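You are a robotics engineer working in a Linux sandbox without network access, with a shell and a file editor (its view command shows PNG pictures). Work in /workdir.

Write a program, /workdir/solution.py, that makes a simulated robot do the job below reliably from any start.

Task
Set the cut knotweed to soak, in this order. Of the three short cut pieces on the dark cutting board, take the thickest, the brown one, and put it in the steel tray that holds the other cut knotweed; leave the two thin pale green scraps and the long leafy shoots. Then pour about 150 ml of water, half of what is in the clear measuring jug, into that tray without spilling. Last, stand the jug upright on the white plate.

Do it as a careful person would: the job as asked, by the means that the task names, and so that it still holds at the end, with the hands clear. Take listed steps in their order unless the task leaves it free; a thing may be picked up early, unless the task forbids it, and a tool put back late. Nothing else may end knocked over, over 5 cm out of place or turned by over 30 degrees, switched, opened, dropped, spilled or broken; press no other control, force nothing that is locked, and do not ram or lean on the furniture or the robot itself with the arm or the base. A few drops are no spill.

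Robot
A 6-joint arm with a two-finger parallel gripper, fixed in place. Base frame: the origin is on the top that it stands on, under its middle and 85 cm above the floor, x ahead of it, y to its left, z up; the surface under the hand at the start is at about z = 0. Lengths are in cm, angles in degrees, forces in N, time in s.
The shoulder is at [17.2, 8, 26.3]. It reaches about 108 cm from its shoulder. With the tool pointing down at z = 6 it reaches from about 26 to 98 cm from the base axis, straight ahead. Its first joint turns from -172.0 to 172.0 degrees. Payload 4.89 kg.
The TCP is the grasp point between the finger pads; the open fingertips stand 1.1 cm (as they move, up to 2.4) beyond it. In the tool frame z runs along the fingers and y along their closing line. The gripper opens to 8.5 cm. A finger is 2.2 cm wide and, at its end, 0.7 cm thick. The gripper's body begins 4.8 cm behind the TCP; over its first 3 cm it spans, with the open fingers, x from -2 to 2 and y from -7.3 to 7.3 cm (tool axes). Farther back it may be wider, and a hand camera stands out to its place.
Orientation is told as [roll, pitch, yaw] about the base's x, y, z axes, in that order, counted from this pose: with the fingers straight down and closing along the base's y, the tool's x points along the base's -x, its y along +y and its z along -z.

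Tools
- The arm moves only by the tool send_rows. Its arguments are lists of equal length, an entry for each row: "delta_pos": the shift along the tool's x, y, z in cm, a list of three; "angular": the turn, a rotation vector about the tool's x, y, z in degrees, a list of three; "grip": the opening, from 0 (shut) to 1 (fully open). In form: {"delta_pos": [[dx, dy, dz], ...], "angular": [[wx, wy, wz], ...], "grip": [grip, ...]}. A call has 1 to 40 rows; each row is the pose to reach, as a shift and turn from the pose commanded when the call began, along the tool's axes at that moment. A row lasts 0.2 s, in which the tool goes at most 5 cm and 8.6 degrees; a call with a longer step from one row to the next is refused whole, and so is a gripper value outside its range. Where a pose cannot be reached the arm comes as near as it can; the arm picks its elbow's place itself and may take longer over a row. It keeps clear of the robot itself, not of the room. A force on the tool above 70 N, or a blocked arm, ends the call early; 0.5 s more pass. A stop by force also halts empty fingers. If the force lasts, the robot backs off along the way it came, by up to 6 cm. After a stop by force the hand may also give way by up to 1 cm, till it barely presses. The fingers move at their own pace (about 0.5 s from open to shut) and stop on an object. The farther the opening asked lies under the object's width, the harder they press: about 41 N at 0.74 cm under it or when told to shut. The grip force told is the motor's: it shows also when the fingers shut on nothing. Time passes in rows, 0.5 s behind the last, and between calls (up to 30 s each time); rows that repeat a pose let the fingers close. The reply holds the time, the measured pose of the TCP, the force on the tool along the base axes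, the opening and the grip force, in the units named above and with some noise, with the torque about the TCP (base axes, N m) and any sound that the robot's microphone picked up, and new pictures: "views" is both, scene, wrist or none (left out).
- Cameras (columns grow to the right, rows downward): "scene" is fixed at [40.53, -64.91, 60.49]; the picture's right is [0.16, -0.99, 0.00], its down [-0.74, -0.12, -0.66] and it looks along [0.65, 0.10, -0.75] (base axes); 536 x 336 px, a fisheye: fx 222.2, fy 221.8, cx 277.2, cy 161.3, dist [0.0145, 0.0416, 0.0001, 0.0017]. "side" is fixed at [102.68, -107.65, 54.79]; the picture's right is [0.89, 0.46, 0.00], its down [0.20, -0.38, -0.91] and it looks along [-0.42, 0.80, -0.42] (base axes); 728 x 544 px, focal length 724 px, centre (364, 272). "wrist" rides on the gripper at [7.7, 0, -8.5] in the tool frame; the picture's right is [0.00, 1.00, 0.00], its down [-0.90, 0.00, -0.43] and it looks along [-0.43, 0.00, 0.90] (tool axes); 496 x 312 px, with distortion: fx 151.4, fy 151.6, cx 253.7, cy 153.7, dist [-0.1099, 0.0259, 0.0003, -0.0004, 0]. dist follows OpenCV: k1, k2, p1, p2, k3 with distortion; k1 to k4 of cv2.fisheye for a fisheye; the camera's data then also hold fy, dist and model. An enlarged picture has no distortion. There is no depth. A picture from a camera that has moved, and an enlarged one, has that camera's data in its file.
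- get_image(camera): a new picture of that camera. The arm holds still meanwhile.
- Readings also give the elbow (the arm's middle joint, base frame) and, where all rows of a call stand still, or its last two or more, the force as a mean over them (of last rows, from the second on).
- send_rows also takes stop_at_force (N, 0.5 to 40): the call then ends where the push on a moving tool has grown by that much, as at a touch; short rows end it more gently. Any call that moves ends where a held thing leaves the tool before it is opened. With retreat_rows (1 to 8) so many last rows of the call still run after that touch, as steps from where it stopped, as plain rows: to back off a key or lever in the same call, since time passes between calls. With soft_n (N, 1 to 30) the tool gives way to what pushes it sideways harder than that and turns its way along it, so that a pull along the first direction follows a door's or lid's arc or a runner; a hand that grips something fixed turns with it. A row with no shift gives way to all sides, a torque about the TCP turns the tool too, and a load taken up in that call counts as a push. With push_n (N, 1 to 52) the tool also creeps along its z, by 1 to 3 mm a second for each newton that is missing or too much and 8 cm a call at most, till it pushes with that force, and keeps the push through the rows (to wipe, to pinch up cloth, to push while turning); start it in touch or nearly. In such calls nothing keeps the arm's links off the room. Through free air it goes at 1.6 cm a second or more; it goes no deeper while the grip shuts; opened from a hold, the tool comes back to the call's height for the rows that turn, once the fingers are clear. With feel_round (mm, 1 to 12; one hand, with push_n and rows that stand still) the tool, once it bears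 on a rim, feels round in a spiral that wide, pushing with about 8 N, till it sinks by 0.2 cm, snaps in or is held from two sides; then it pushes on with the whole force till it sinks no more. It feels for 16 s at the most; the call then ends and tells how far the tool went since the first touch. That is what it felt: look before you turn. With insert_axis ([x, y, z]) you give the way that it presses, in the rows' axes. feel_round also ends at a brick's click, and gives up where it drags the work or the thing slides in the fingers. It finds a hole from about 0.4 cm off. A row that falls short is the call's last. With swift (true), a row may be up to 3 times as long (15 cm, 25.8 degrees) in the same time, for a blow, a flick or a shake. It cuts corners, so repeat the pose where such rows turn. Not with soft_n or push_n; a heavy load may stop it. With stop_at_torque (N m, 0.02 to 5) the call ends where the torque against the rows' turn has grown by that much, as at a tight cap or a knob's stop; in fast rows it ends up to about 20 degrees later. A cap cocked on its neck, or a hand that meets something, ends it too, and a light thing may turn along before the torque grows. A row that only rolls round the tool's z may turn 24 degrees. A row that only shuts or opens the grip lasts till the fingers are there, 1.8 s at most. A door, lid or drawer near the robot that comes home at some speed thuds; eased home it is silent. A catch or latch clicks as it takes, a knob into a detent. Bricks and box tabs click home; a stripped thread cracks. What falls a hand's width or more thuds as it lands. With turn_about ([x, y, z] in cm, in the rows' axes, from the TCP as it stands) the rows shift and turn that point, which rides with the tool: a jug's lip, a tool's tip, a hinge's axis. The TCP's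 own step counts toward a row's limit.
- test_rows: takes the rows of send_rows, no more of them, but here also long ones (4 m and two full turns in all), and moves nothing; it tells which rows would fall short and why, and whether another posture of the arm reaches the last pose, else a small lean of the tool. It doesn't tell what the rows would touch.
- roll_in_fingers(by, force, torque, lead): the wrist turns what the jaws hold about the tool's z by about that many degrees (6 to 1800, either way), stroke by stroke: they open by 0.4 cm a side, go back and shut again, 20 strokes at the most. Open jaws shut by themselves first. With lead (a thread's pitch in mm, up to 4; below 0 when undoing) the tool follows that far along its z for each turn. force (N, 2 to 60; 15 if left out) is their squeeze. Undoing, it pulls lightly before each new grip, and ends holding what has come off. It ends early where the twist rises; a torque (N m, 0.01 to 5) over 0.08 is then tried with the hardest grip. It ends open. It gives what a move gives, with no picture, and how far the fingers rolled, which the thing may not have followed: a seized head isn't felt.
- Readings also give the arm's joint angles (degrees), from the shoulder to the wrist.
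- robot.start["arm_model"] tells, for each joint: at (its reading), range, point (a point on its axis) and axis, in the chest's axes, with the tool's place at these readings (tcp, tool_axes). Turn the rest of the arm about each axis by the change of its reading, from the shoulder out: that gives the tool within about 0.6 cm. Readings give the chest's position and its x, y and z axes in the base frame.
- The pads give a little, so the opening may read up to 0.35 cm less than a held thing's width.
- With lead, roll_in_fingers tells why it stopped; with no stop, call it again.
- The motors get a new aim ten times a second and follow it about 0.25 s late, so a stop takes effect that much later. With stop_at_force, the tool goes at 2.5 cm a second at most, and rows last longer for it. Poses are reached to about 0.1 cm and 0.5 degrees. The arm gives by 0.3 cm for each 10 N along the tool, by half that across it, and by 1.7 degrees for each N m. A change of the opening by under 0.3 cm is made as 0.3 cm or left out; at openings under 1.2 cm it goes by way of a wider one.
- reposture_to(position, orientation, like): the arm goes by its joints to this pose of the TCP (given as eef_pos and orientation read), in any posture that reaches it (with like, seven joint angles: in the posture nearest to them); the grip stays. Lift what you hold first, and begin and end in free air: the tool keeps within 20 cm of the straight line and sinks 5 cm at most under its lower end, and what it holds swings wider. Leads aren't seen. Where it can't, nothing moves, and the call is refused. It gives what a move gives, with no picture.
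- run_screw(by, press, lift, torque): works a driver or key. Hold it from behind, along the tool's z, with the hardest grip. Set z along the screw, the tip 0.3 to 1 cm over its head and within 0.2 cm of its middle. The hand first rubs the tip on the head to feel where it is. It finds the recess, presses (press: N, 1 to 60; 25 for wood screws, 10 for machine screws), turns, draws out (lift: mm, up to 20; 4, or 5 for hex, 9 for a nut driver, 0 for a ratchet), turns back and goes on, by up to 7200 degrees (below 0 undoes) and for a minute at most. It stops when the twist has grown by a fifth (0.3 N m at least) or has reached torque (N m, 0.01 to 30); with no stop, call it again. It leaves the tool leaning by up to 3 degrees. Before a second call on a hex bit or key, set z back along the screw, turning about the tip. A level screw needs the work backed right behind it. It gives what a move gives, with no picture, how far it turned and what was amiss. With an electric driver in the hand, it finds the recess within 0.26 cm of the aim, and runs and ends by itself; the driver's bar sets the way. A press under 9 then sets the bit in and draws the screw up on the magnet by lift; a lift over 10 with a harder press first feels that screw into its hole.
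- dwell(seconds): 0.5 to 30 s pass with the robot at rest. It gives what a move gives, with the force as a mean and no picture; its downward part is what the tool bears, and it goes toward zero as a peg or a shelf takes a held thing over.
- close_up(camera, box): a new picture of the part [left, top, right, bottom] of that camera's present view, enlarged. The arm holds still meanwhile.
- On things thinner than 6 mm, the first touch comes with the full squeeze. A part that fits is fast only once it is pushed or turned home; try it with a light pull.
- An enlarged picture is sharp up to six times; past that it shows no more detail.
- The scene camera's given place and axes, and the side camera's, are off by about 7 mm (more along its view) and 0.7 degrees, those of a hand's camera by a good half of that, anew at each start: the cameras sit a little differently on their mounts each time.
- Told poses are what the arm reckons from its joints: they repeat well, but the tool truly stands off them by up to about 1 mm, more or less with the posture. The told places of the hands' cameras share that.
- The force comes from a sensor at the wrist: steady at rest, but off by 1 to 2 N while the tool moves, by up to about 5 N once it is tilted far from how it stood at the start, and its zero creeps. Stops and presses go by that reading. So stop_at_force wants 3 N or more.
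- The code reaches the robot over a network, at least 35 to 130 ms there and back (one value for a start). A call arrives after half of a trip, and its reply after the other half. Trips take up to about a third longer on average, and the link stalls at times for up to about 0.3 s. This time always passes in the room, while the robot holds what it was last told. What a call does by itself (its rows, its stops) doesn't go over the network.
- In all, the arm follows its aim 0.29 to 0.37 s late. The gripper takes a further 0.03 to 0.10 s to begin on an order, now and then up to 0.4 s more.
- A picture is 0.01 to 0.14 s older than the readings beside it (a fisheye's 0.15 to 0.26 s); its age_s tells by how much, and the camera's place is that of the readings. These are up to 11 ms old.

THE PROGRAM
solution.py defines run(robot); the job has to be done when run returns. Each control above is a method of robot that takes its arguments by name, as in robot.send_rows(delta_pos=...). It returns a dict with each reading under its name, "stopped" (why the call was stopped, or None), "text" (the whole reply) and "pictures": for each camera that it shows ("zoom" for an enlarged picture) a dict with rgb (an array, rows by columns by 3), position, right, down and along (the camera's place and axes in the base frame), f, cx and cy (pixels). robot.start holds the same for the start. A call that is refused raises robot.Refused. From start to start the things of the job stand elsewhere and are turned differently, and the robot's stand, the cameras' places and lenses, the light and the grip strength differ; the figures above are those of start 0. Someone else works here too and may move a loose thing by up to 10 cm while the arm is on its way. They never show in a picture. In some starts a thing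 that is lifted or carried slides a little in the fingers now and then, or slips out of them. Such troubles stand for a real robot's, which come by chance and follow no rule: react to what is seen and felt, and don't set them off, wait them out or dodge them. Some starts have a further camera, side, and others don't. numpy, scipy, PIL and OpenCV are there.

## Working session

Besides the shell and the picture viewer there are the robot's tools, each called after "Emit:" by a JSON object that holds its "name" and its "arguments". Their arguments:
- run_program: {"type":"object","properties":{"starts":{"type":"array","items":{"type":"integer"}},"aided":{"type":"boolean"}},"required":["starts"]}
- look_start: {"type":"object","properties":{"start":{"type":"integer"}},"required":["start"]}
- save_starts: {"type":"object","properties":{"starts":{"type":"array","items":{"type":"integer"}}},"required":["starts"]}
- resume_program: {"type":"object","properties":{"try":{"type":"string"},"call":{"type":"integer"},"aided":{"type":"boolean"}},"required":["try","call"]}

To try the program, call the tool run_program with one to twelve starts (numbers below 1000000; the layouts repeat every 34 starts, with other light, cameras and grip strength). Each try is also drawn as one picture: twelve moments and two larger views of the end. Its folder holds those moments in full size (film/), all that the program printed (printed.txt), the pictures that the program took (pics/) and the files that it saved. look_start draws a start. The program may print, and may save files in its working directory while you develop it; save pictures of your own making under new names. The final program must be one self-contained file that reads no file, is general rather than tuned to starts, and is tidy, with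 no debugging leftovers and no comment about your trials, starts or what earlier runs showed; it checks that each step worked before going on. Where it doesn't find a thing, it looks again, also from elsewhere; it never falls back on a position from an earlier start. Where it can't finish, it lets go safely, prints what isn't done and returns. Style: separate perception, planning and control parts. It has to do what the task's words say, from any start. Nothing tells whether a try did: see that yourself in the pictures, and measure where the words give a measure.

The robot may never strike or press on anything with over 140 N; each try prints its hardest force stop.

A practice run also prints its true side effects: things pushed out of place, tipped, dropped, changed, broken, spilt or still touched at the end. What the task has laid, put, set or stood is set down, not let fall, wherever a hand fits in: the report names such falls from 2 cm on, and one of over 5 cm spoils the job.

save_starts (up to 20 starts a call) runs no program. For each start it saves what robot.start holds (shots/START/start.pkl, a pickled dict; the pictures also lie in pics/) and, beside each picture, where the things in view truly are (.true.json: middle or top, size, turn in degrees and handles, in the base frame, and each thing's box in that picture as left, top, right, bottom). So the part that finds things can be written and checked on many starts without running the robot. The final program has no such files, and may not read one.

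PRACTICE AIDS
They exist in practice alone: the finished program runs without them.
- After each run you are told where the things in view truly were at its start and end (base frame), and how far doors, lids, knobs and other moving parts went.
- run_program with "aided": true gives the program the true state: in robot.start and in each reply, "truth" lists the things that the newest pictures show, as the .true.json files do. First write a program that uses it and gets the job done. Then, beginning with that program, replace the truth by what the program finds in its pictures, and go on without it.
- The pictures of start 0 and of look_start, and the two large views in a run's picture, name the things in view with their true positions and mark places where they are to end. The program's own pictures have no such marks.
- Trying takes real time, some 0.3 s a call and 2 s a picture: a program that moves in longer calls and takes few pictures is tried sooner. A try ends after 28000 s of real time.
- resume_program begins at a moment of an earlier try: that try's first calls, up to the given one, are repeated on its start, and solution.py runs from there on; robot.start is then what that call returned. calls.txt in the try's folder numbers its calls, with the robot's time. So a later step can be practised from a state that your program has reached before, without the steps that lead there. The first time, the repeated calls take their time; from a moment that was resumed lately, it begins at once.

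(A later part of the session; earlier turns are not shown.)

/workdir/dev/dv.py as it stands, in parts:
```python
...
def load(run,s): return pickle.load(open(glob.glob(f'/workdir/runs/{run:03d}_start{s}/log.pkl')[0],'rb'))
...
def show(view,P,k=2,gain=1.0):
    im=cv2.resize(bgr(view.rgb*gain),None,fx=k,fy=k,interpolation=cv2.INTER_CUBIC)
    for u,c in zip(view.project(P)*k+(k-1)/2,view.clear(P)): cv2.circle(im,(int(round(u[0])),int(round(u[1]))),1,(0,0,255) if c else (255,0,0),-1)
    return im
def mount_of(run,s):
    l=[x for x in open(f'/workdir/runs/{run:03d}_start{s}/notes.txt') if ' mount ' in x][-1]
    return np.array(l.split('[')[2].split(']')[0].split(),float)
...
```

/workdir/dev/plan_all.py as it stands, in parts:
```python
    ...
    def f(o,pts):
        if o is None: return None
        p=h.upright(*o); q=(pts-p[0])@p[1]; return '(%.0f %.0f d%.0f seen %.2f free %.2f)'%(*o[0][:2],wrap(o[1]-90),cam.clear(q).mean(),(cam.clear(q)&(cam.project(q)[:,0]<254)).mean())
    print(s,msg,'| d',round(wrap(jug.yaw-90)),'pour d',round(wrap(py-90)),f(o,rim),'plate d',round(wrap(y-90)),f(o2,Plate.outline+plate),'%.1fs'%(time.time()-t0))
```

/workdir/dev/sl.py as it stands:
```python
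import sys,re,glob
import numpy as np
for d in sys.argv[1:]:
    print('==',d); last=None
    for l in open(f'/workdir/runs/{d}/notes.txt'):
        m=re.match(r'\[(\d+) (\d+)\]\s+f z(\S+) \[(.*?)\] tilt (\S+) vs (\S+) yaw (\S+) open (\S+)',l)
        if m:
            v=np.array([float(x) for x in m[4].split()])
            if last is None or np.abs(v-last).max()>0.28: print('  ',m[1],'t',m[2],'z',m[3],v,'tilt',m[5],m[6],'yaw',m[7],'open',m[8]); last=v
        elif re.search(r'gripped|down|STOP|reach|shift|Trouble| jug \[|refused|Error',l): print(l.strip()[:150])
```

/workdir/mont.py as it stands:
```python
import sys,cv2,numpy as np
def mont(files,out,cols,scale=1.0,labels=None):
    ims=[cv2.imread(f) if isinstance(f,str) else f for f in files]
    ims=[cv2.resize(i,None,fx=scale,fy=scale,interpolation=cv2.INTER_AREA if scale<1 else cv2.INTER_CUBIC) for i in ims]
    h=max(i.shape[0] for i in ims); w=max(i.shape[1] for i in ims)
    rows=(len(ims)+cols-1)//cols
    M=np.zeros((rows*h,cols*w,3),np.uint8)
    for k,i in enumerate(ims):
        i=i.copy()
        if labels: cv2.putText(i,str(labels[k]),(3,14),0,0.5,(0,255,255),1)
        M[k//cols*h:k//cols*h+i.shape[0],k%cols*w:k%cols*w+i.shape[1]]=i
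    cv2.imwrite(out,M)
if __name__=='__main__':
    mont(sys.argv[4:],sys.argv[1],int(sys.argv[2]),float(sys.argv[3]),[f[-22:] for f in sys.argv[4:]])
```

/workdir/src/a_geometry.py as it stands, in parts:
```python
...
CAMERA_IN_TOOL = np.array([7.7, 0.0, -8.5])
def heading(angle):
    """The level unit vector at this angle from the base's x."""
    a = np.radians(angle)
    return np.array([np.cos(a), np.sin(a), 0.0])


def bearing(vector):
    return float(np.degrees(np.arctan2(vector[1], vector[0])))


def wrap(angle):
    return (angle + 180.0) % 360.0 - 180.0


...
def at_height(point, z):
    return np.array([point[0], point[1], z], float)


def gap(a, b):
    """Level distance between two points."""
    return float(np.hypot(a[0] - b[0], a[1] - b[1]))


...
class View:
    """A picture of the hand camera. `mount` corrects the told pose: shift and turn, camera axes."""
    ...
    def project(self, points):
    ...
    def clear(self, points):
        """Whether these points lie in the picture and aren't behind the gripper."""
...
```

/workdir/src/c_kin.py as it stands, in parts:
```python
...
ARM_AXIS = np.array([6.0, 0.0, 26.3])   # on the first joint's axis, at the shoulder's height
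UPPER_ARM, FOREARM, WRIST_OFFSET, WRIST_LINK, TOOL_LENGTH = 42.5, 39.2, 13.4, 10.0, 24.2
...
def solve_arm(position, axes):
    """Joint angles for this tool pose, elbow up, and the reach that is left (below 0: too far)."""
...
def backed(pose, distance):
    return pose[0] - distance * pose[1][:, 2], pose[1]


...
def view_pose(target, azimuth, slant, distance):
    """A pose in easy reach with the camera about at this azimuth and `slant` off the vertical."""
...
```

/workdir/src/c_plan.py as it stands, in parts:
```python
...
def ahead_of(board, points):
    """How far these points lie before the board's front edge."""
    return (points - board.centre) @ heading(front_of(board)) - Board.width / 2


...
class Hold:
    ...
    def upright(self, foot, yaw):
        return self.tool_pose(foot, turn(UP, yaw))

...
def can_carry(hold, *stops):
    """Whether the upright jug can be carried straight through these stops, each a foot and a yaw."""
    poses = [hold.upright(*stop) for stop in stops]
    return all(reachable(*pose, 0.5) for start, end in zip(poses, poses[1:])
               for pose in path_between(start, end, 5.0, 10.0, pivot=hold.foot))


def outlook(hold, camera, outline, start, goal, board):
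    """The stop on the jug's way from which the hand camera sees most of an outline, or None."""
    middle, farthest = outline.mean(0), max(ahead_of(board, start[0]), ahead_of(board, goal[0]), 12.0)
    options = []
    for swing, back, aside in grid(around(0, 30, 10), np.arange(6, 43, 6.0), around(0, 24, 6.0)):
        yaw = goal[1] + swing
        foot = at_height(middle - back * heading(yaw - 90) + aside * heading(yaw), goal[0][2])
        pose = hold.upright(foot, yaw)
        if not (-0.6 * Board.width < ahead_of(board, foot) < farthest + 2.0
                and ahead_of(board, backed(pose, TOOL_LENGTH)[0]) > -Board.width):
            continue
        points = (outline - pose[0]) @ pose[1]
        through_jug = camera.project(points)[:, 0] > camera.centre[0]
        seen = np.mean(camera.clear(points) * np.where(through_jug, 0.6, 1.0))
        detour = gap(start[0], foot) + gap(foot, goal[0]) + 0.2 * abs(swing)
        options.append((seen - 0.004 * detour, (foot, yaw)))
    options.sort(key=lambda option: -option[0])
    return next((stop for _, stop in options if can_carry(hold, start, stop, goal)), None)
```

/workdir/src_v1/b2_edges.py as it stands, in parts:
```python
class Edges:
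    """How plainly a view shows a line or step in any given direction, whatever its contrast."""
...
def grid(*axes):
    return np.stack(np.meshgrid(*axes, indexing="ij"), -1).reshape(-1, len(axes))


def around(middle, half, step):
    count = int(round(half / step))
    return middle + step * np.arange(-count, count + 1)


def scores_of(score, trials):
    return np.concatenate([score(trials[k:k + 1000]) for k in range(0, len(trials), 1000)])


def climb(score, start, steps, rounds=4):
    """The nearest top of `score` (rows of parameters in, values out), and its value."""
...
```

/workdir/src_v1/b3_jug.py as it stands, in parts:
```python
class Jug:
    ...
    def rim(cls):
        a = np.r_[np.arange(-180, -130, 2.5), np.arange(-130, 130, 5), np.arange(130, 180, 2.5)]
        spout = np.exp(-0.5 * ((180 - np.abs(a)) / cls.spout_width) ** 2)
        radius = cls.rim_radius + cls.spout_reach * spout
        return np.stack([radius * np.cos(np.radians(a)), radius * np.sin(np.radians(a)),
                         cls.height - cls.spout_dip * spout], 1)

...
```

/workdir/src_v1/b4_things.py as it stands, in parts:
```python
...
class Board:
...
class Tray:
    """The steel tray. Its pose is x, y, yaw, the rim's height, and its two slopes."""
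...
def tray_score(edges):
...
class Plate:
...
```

View /workdir/v/a.png

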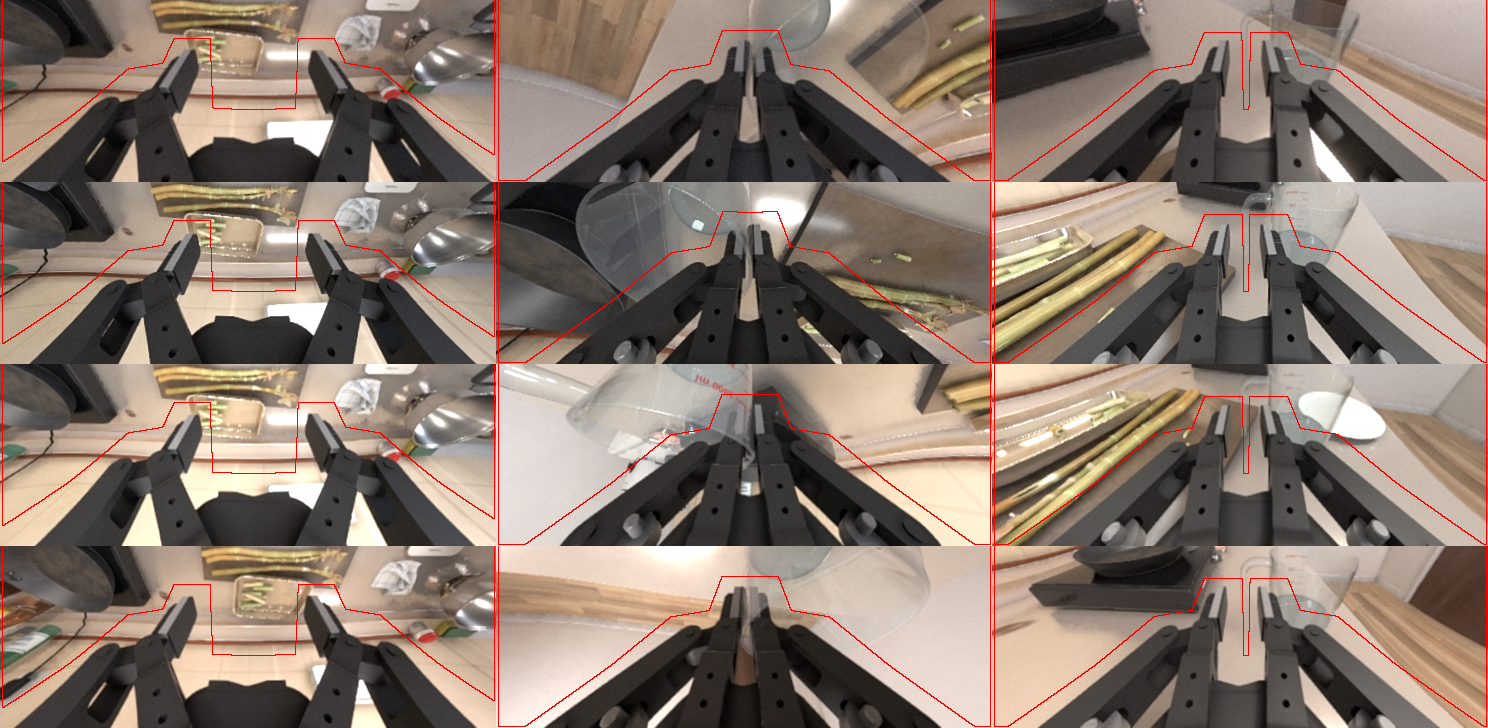

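```bash
cd /workdir && python3 dev/sl.py 019_start49 019_start55 019_start56 019_start36 | grep -vE ' jug \[|gripped' | cut -c1-120
```

```text
== 019_start49
[27 51] piece down True [-0.02 -0.01  0.03] 1.31 (0.00 0.50 0.60)
[42 72] shift 1.50 [0. 0. 0.] 15 lean 3.50
   50 t 84 z 1 [-0.   -0.16 -0.13] tilt 1 0.51 yaw 2.47 open 0.51
[56 90] jug down True [ 0.06 -0.02  0.14] 0.51 (0.20 0.10 -4.50)
[160 231] jug down True [-0.03 -0.    0.61] 0.96 (-1.40 3.10 0.40)
   162 t 233 z 1 [-0.08  0.04 -0.64] tilt 0 0.34 yaw 1.72 open 2.64
out of reach, approached as far as the arm can: row 19 (row 19: the arm would meet the robot's body; short by 0.3 cm and
out of reach, approached as far as the arm can: row 1 (row 1: the arm would meet the robot's body; short by 1.0 cm and 7
out of reach, approached as far as the arm can: row 1 (row 1: the arm would meet the robot's body; short by 0.8 cm and 7
== 019_start55
[27 54] piece down True [-0.03 -0.    0.29] 1.37 (0.40 -0.10 0.40)
[42 75] shift 1.50 [-16.  -4.   0.] -150 lean 3.50
   50 t 90 z 1 [ 0.08 -0.08 -0.11] tilt 1 0.50 yaw 1.17 open 0.47
[70 117] jug down True [-0.14  0.03  0.06] 0.47 (-0.20 0.40 -1.90)
== 019_start56
[27 50] piece down True [ 0.04 -0.   -0.09] 1.33 (0.50 -0.30 1.30)
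[42 72] shift 1.50 [-14.  10.   0.] 165 lean 15.39
   50 t 85 z 1 [ 0.4  -0.2  -0.02] tilt 0 0.14 yaw -2.32 open 0.56
[72 113] jug down True [0.07 0.01 0.02] 0.56 (0.80 -0.20 -1.60)
   95 t 153 z 8 [ 0.16  0.18 -0.13] tilt 1 0.30 yaw 0.50 open 0.96
   99 t 159 z 8 [ 0.18 -0.31 -0.35] tilt 6 0.54 yaw 2.61 open 0.96
   104 t 165 z 8 [ 0.18 -0.65 -0.32] tilt 5 0.16 yaw 2.70 open 0.96
[174 256] jug down True [-0.13 -0.04  0.67] 0.96 (0.40 -0.10 -1.80)
   176 t 258 z 1 [ 0.08 -0.15 -0.66] tilt 0 0.11 yaw 0.70 open 2.64
== 019_start36
[27 50] piece down True [ 0.05  0.07 -0.01] 1.36 (1.10 1.00 0.60)
[42 71] shift 3.50 [-24.  26.   0.] -165 lean 30.18
[58 102] shift 3.50 [-24.  26.   0.] -165 lean 30.18
[74 133] shift 3.50 [-24.  26.   0.] -165 lean 30.18
[90 163] shift 3.50 [-24.  26.   0.] -165 lean 25.23
[106 194] shift 3.50 [-22.  26.   0.] -165 lean 25.23
   114 t 209 z 3 [-0.09  0.1  -0.06] tilt 0 0.21 yaw 0.46 open 0.60
[142 245] jug down True [-0.04 -0.05  0.04] 0.56 (1.30 1.90 -1.30)
   165 t 286 z 8 [ 0.2  -0.11 -0.21] tilt 1 0.23 yaw -0.12 open 0.96
[242 387] jug down True [-0.04 -0.1   0.08] 0.96 (-0.80 2.40 -1.70)
```

View /workdir/runs/019_start56/film.png

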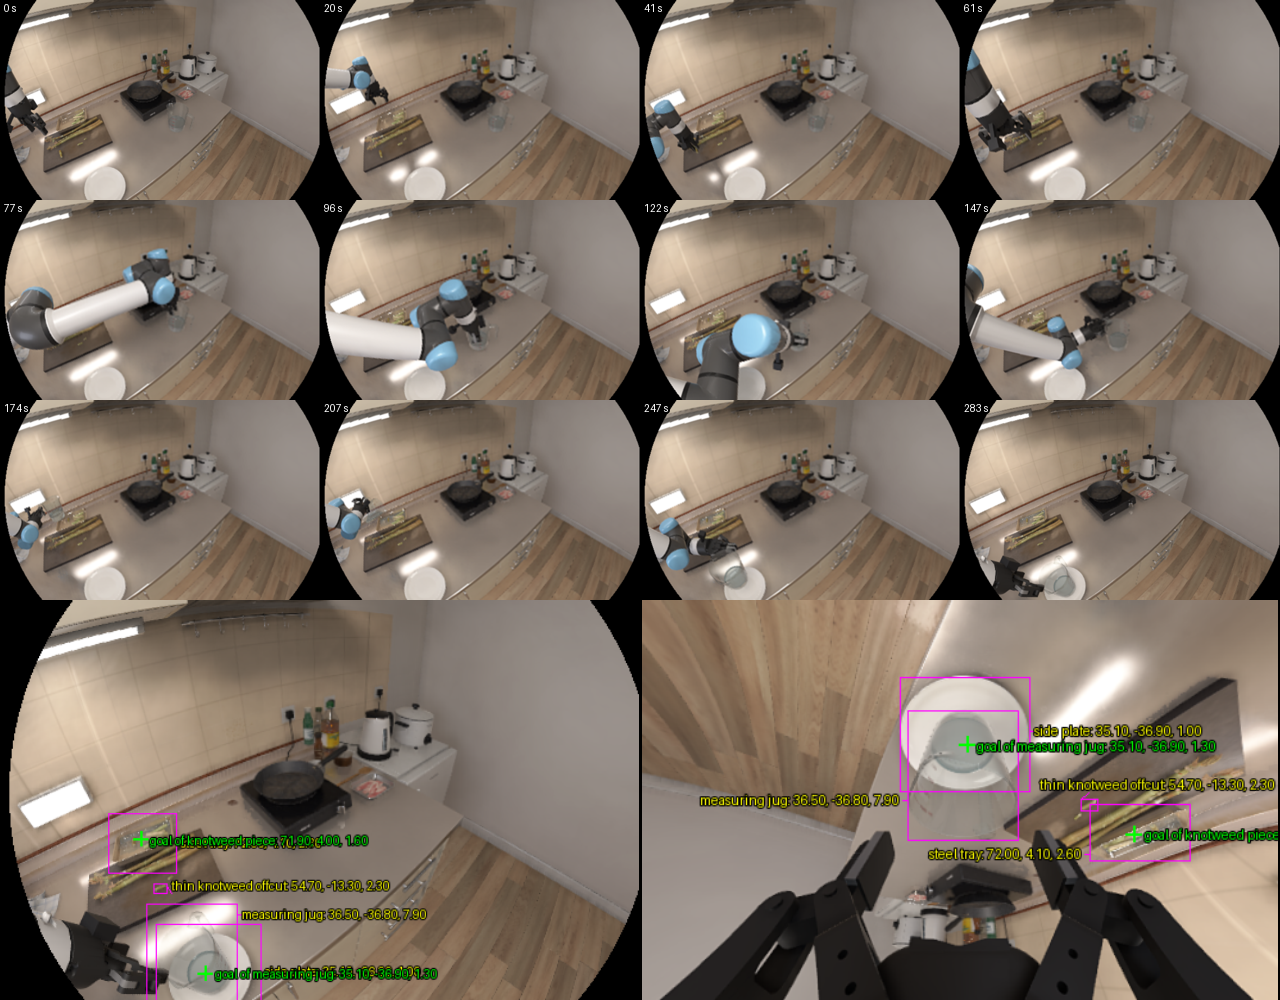

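```bash
cd /workdir && cat > dev/q4.py <<'E'
exec(open('/workdir/dev/dv.py').read())
def note(*a): pass
import re
rng=np.random.default_rng(0); ims=[]
run=int(sys.argv[1])
for s in map(int,sys.argv[2:]):
    L=load(run,s); m=mount_of(run,s)
    for l in open(f'runs/{run:03d}_start{s}/notes.txt'):
        a=re.match(r'\[(\d+) \d+\] (TRAYVIEW|PLATEVIEW) \[(.*?)\]',l)
        if not a: continue
        e=next(e for e in L if e['name']==a[1]); v=View(e['pic'],m,e['last']['opening']); p0=np.array(a[3].split(),float)
        if a[2]=='PLATEVIEW':
            ims.append(show(v,Plate.outline+p0,1)); continue
        t=Tray(p0); rim=t.centre+Tray.rim@t.axes.T; sc=tray_score([Edges(v)])
        pose,val=climb(sc,p0,[0.2,0.2,0,0,0,0],2); F=[]
        for k in range(150):
            p=p0.copy(); p[:2]+=rng.uniform(4,10)*heading(rng.uniform(0,360))[:2]
            q,w=climb(sc,p,[0.2,0.2,0,0,0,0],2)
            if gap(q,p)<0.8: F.append(w)
        G=np.tile(p0,(41*41,1)); G[:,:2]+=grid(around(0,10,.5),around(0,10,.5)); g=scores_of(sc,G); far=np.hypot(*(G[:,:2]-p0[:2]).T)>3
        print(s,'val %.2f seen %.2f'%(val,v.clear(rim).mean()),'false',np.sort(F)[-3:],'grid best',G[g.argmax(),:2]-p0[:2],'%.2f far %.2f'%(g.max(),g[far].max()))
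        ims.append(show(v,rim[::2],1))
mont(ims[:12],'v/a.png',3 if len(ims)>4 else 2,1.0)
E
python3 dev/q4.py 19 49 36 56
python3 - <<'E'
exec(open('/workdir/dev/dv.py').read())
for pl in ([32,-35.3,1],[35.1,-36.9,1]):
  pl=np.array(pl)
  for sw,sl in((40,45),(-40,45),(0,30)):
    p=view_pose(pl,bearing(ARM_AXIS-pl)+sw,sl,33); print(p[0],'cam',p[0]+p[1]@CAMERA_IN_TOOL,'wrist',backed(p,24.2)[0],solve_arm(*p)[0],[round(gap(x,ARM_AXIS)) for x in (p[0],p[0]+p[1]@CAMERA_IN_TOOL,backed(p,24.2)[0])])
E
grep -B1 -A0 'out of reach' runs/019_start49/notes.txt | cut -c1-420 | tail -3
```

```text
49 val 0.36 seen 0.88 false [0.23 0.28 0.31] grid best [4. 3.] 0.36 far 0.36
36 val 0.35 seen 0.88 false [0.29 0.32 0.38] grid best [4. 3.] 0.38 far 0.38
56 val 0.24 seen 0.53 false [0.2  0.21 0.25] grid best [4. 2.] 0.25 far 0.25
[ 19.92 -36.65  21.79] cam [  8.81 -37.89  24.33] wrist [  6.13 -38.19  41.61] [-110.35   -6.54  134.12  110.11   59.18 -121.57] [39, 38, 38]
[ 40.38 -26.5   21.79] cam [ 48.1  -18.41  24.33] wrist [ 49.96 -16.46  41.61] [-37.11   7.7  123.88 127.03 124.74  97.94] [43, 46, 47]
[ 34.55 -29.48  24.23] cam [ 38.61 -20.18  29.58] wrist [ 37.86 -21.89  46.97] [-54.77  -6.79 133.41 137.29 107.02  57.26] [41, 38, 39]
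[ 23.07 -38.65  21.79] cam [ 12.01 -40.25  24.33] wrist [  9.34 -40.64  41.61] [-104.49   -2.3   131.06  113.61   58.07 -117.11] [42, 41, 41]
[ 39.6  -25.61  21.79] cam [ 43.74 -15.23  24.33] wrist [ 44.74 -12.72  41.61] [-37.36   3.09 134.58 148.35 123.53  71.15] [42, 41, 41]
[ 28.88 -35.61  24.23] cam [ 18.95 -33.54  29.58] wrist [ 20.77 -33.92  46.97] [-87.7  -10.77 134.85 129.12  70.62 -75.1 ] [42, 36, 37]
--
elbow: [7.7, 3.31, 68.59]
out of reach, approached as far as the arm can: row 1 (row 1: the arm would meet the robot's body; short by 0.8 cm and 7.0 degrees)
```

View /workdir/v/a.png

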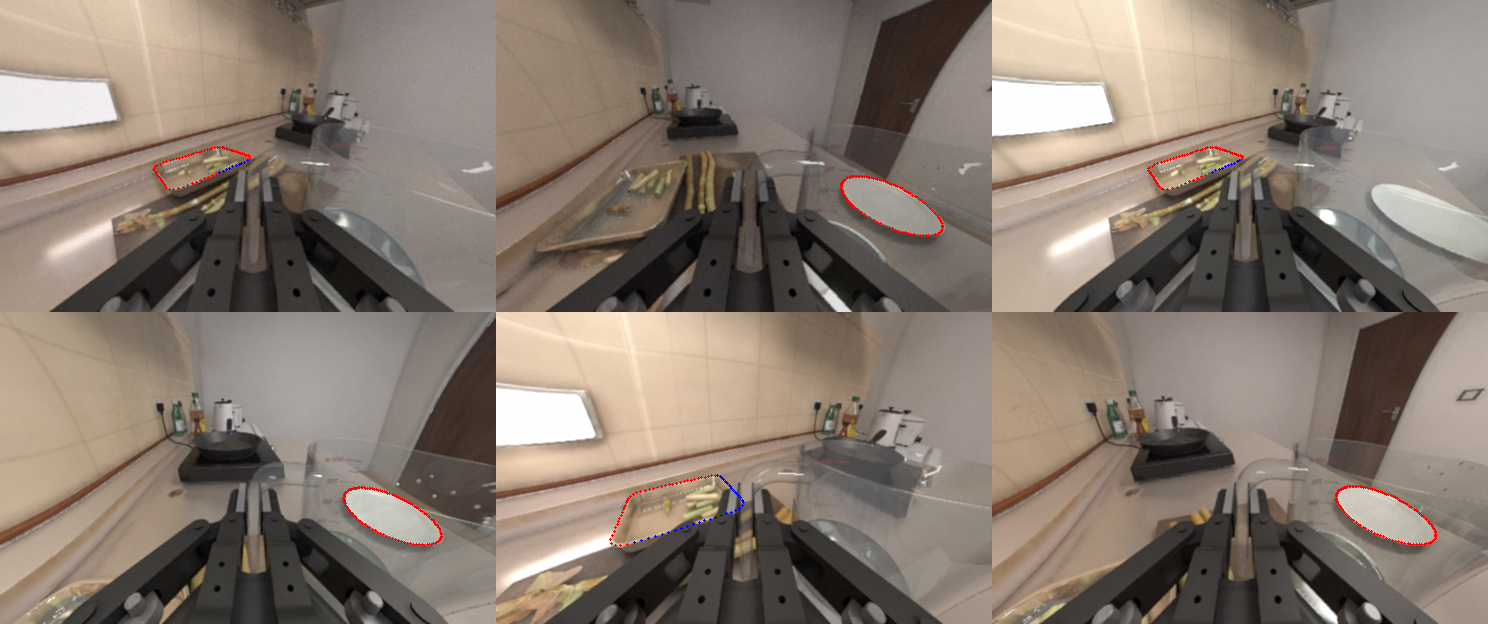

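```bash
cd /workdir && cat > dev/movers.py <<'E'
import pickle,glob,sys,numpy as np,os
seen=set(); n=0
for d in sorted(glob.glob('/workdir/runs/*/log.pkl')):
    r=int(d.split('/')[-2][:3])
    if len(sys.argv)>1 and r<int(sys.argv[1]): continue
    L=pickle.load(open(d,'rb')); last={}; s=int(d.split('start')[1].split('/')[0])
    f=f'/workdir/shots/{s%34}/start.pkl'
    if not L or not any(e.get('truth') for e in L): continue
    seen.add(s)
    for e in L:
        T=e.get('truth') or []; T=T['things'] if isinstance(T,dict) else T
        for t in T:
            c=np.array(t.get('centre',t.get('top',[0,0,0])),float); k=t['name']
            if k in last and np.linalg.norm(c-last[k][0])>1.0:
                p=np.array(e.get('last',{}).get('eef_pos',[0,0,0]))
                first=not last[k][2]
                if first and k not in('knotweed piece','measuring jug') or first and c[2]-last[k][0][2]<0.3 and abs(c[2]-last[k][0][2])<0.3 and np.linalg.norm(c-last[k][0])<12: print(d.split('/')[-2],k,last[k][1],'->',e['name'],last[k][0],c,'tcp',p.round())
                last[k]=(c,e['name'],True)
            else: last[k]=(c,e['name'],last.get(k,(0,0,False))[2])
print(len(seen),sorted(seen))
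E
python3 dev/movers.py | cut -c1-200 | tail -30
```

```text
019_start56 pork belly slice 48 -> 48 [109.  -78.9   0.4] [111.9 -78.    0.9] tcp [ 72. -66.  13.]
30 [2, 9, 16, 34, 35, 36, 37, 38, 39, 40, 41, 42, 43, 44, 45, 46, 47, 48, 49, 50, 51, 52, 53, 54, 55, 56, 71, 73, 74, 76]
```

```bash
cd /workdir && cat > dev/movers2.py <<'E'
import pickle,glob,sys,numpy as np
P=pickle.load(open('/workdir/dev/layouts.pkl','rb')); n=0
for d in sorted(glob.glob('/workdir/runs/*/log.pkl')):
    r=int(d.split('/')[-2][:3])
    if len(sys.argv)>1 and r<int(sys.argv[1]): continue
    L=pickle.load(open(d,'rb')); s=int(d.split('start')[1].split('/')[0]); first={}
    for e in L:
        T=e.get('truth') or []; T=T['things'] if isinstance(T,dict) else T
        for t in T: first.setdefault(t['name'],(t,e['name']))
    for k,t in P[s%34].items():
        if k in first and 'centre' in t:
            n+=1; dd=np.array(first[k][0]['centre'])-t['centre']
            if np.linalg.norm(dd)>0.7: print(d.split('/')[-2],k,first[k][1],dd.round(1))
print(n,list(P[0]))
E
python3 dev/movers2.py | cut -c1-300 | tail -20
```

```text
529 ['knotweed piece', 'steel tray', 'measuring jug', 'side plate', 'thin knotweed offcut', 'knotweed stub', 'cutting board', 'fifth length of the stout knotweed shoot', 'fourth length of the stout knotweed shoot', 'third length of the stout knotweed shoot', 'leafy tip of the slender knotweed shoot'
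```

```bash
cd /workdir && python3 - <<'E'
p='src/c_plan.py'; s=open(p).read()
s=s[:s.index("def outlook(")]+'''def outlook(hold, camera, outline, start, goal, board):
    """The stop on the jug's way from which the hand camera sees an outline whole and large, or None."""
    middle, farthest = outline.mean(0), max(ahead_of(board, start[0]), ahead_of(board, goal[0]), 12.0)
    options = []
    for swing, back, aside in grid(around(0, 75, 15), np.arange(4, 37, 4.0), around(0, 36, 4.0)):
        yaw = goal[1] + swing
        foot = at_height(middle - back * heading(yaw - 90) + aside * heading(yaw), goal[0][2])
        pose = hold.upright(foot, yaw)
        if not (-0.6 * Board.width < ahead_of(board, foot) < farthest + 2.0
                and ahead_of(board, backed(pose, TOOL_LENGTH)[0]) > -Board.width):
            continue
        points = (outline[::4] - pose[0]) @ pose[1]
        pixels = camera.project(points).astype(np.float32)
        through_jug = pixels[:, 0] > camera.centre[0]
        seen = np.mean(camera.clear(points) * np.where(through_jug, 0.8, 1.0))
        detour = (gap(start[0], foot) + gap(foot, goal[0])
                  + 0.2 * (abs(swing) + abs(wrap(yaw - start[1]))))
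        if seen > 0.3:
            options.append((seen + 0.25 * np.log(cv2.contourArea(pixels)) - 0.006 * detour, (foot, yaw)))
    options.sort(key=lambda option: -option[0])
    return next((stop for _, stop in options if can_carry(hold, start, stop, goal)), None)
'''
open(p,'w').write(s)
p='dev/plan_all.py'; s=open(p).read()
s=s.replace("seen %.2f free %.2f)'%(*o[0][:2],wrap(o[1]-90),cam.clear(q).mean(),(cam.clear(q)&(cam.project(q)[:,0]<254)).mean())","seen %.2f free %.2f A%.0f)'%(*o[0][:2],wrap(o[1]-90),cam.clear(q).mean(),(cam.clear(q)&(cam.project(q)[:,0]<254)).mean(),cv2.contourArea(cam.project(q).astype(np.float32)))")
open(p,'w').write(s)
E
python3 dev/plan_all.py > v/plan.txt; cut -d'|' -f2 v/plan.txt | cat -n | awk 'NR%3==1'; grep -ci None v/plan.txt
```

```text
     1	 d -25 pour d 24 (68 -35 d-6 seen 0.36 free 0.36 A1832065) plate d -73 (61 -15 d-43 seen 0.44 free 0.00 A243569) 0.5s
     4	 d -16 pour d 24 (72 -38 d-6 seen 0.36 free 0.36 A1832065) plate d -83 (55 -9 d-53 seen 0.43 free 0.00 A243569) 0.6s
     7	 d -48 pour d 24 (68 -35 d-6 seen 0.36 free 0.36 A1832065) plate d -79 (61 -12 d-49 seen 0.38 free 0.00 A409916) 0.3s
    10	 d -49 pour d 24 (75 -42 d-6 seen 0.36 free 0.36 A1832065) plate d -60 (71 -25 d-60 seen 0.44 free 0.00 A243569) 0.5s
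    13	 d -21 pour d 24 (72 -38 d-6 seen 0.36 free 0.36 A1832065) plate d -60 (71 -24 d-60 seen 0.44 free 0.00 A243569) 0.4s
    16	 d -70 pour d 24 (75 -42 d-6 seen 0.36 free 0.36 A1832065) plate d -82 (50 -4 d-37 seen 0.38 free 0.00 A409916) 0.5s
    19	 d -30 pour d 24 (68 -35 d-6 seen 0.36 free 0.36 A1832065) plate d -57 (58 -20 d-12 seen 0.38 free 0.00 A409916) 0.4s
    22	 d -24 pour d 24 (75 -42 d-6 seen 0.36 free 0.36 A1832065) plate d -81 (52 -0 d-36 seen 0.38 free 0.00 A409916) 0.5s
    25	 d -34 pour d 24 (72 -38 d-6 seen 0.36 free 0.36 A1832065) plate d -78 (59 -8 d-48 seen 0.38 free 0.00 A409916) 0.4s
    28	 d -71 pour d 24 (72 -38 d-6 seen 0.36 free 0.36 A1832065) plate d -78 (60 -8 d-48 seen 0.38 free 0.00 A409916) 0.6s
    31	 d -57 pour d 24 (72 -38 d-6 seen 0.36 free 0.36 A1832065) plate d -69 (53 -2 d-24 seen 0.38 free 0.00 A409916) 0.4s
    34	 d -26 pour d 24 (75 -42 d-6 seen 0.36 free 0.36 A1832065) plate d -68 (63 -22 d-53 seen 0.44 free 0.00 A243569) 0.7s
0
```

```bash
cd /workdir && python3 - <<'E'
p='src/c_plan.py'; s=open(p).read()
old=s[s.index("        pixels = camera.project(points).astype"):s.index("    options.sort(key=lambda option: -option[0])\n    return next((stop")]
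new='''        clear = camera.clear(points)
        if clear.mean() < 0.5:
            continue
        pixels = camera.project(points[clear]).astype(np.float32)
        through_jug = np.mean(pixels[:, 0] > camera.centre[0])
        quality = 2 * clear.mean() + 0.3 * np.log(cv2.contourArea(pixels)) - 0.2 * through_jug
        detour = gap(start[0], foot) + gap(foot, goal[0]) + 0.2 * (abs(swing) + abs(wrap(yaw - start[1])))
        options.append((quality - 0.006 * detour, (foot, yaw)))
'''
s=s.replace(old,new); open(p,'w').write(s)
E
python3 dev/plan_all.py > v/plan.txt; cut -d'|' -f2 v/plan.txt | cat -n | awk 'NR%3==1'; grep -ci None v/plan.txt
```

```text
     1	 d -25 pour d 24 (56 -34 d-6 seen 1.00 free 1.00 A5678) plate d -73 (57 -12 d-58 seen 1.00 free 0.00 A4234) 0.5s
     4	 d -16 pour d 24 (60 -37 d-6 seen 1.00 free 1.00 A5678) plate d -83 (44 -2 d-53 seen 1.00 free 0.00 A4234) 0.6s
     7	 d -48 pour d 24 (56 -34 d-6 seen 1.00 free 1.00 A5678) plate d -79 (55 -12 d-64 seen 1.00 free 0.00 A4234) 0.3s
    10	 d -49 pour d 24 (63 -41 d-6 seen 1.00 free 1.00 A5678) plate d -60 (62 -17 d-60 seen 1.00 free 0.00 A4234) 0.5s
    13	 d -21 pour d 24 (60 -37 d-6 seen 1.00 free 1.00 A5678) plate d -60 (62 -16 d-60 seen 1.00 free 0.00 A4234) 0.4s
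    16	 d -70 pour d 24 (63 -41 d-6 seen 1.00 free 1.00 A5678) plate d -82 (51 -10 d-67 seen 1.00 free 0.00 A4234) 0.5s
    19	 d -30 pour d 24 (56 -34 d-6 seen 1.00 free 1.00 A5678) plate d -57 (62 -24 d-42 seen 1.00 free 0.00 A4234) 0.4s
    22	 d -24 pour d 24 (63 -41 d-6 seen 1.00 free 1.00 A5678) plate d -81 (45 -2 d-51 seen 1.00 free 0.00 A4234) 0.5s
    25	 d -34 pour d 24 (60 -37 d-6 seen 1.00 free 1.00 A5678) plate d -78 (53 -8 d-63 seen 1.00 free 0.00 A4234) 0.4s
    28	 d -71 pour d 24 (60 -37 d-6 seen 1.00 free 1.00 A5678) plate d -78 (53 -8 d-63 seen 1.00 free 0.00 A4234) 0.6s
    31	 d -57 pour d 24 (60 -37 d-6 seen 1.00 free 1.00 A5678) plate d -69 (59 -13 d-69 seen 1.00 free 0.00 A4089) 0.5s
    34	 d -26 pour d 24 (63 -41 d-6 seen 1.00 free 1.00 A5678) plate d -68 (60 -19 d-68 seen 1.00 free 0.00 A4234) 0.8s
0
```

```bash
cd /workdir && tail -42 runs/019_start49/notes.txt | grep -E 'eef_pos|orientation|joint angles|out of reach|^\[' | cut -c1-200; grep -l "robot's body" runs/*/notes.txt | wc -l; grep -h -B9 "robot's body" runs/0{0,1}*/notes.txt | grep 'joint angles' | sort | uniq | head -20
```

```text
[149 219]    f z8 [ 0.22 -0.16 -0.22] tilt 1 vs 0.13 yaw 2.02 open 0.96
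[151 222]    f z8 [ 0.17 -0.19 -0.25] tilt 1 vs 0.18 yaw 1.53 open 0.96
[153 224]    f z8 [ 0.2  -0.2  -0.28] tilt 1 vs 0.53 yaw 1.73 open 0.96
[156 226]    f z3 [ 0.16 -0.34 -0.34] tilt 4 vs 0.17 yaw 2.72 open 0.96
[158 229]    f z2 [ 0.16 -0.35 -0.3 ] tilt 4 vs 0.18 yaw 2.72 open 0.96
[160 231]    f z1 [ 0.16 -0.37 -0.33] tilt 4 vs 0.22 yaw 2.82 open 0.96
[160 231] jug down True [-0.03 -0.    0.61] 0.96 (-1.40 3.10 0.40)
[162 233]    f z1 [-0.08  0.04 -0.64] tilt 0 vs 0.34 yaw 1.72 open 2.64
[167 247] time_s: 247.4
eef_pos: [22.77, -37.03, 22.79]
orientation: [5.9, -37.6, 0.0]
joint angles: [-106.8, -4.9, 0.0, 131.7, 107.8, 56.6, -114.6]
out of reach, approached as far as the arm can: row 19 (row 19: the arm would meet the robot's body; short by 0.3 cm and 1.0 degrees)
[169 248] time_s: 248.4
eef_pos: [22.75, -37.05, 22.8]
orientation: [5.9, -37.4, 0.1]
joint angles: [-106.7, -4.9, 0.0, 131.7, 107.8, 56.7, -114.5]
out of reach, approached as far as the arm can: row 1 (row 1: the arm would meet the robot's body; short by 1.0 cm and 7.0 degrees)
[171 249] time_s: 249.3
eef_pos: [22.75, -37.04, 22.8]
orientation: [5.9, -37.5, 0.1]
joint angles: [-106.7, -4.9, 0.0, 131.7, 107.8, 56.7, -114.5]
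out of reach, approached as far as the arm can: row 1 (row 1: the arm would meet the robot's body; short by 0.8 cm and 7.0 degrees)
[172 249] jug [ 31.43 -35.3    9.62   2.52   0.65] 0.35 0.32 158.65
5
joint angles: [-105.6, -7.3, 0.0, 134.3, 111.3, 61.6, -120.9]
joint angles: [-105.7, -8.1, 0.0, 134.9, 109.3, 60.4, -122.7]
joint angles: [-106.3, -5.5, 0.0, 132.9, 112.6, 61.3, -118.8]
joint angles: [-106.7, -4.9, 0.0, 131.7, 107.8, 56.7, -114.5]
joint angles: [-106.8, -4.9, 0.0, 131.7, 107.8, 56.6, -114.6]grep: runs/00*/notes.txt: No such file or directory
```

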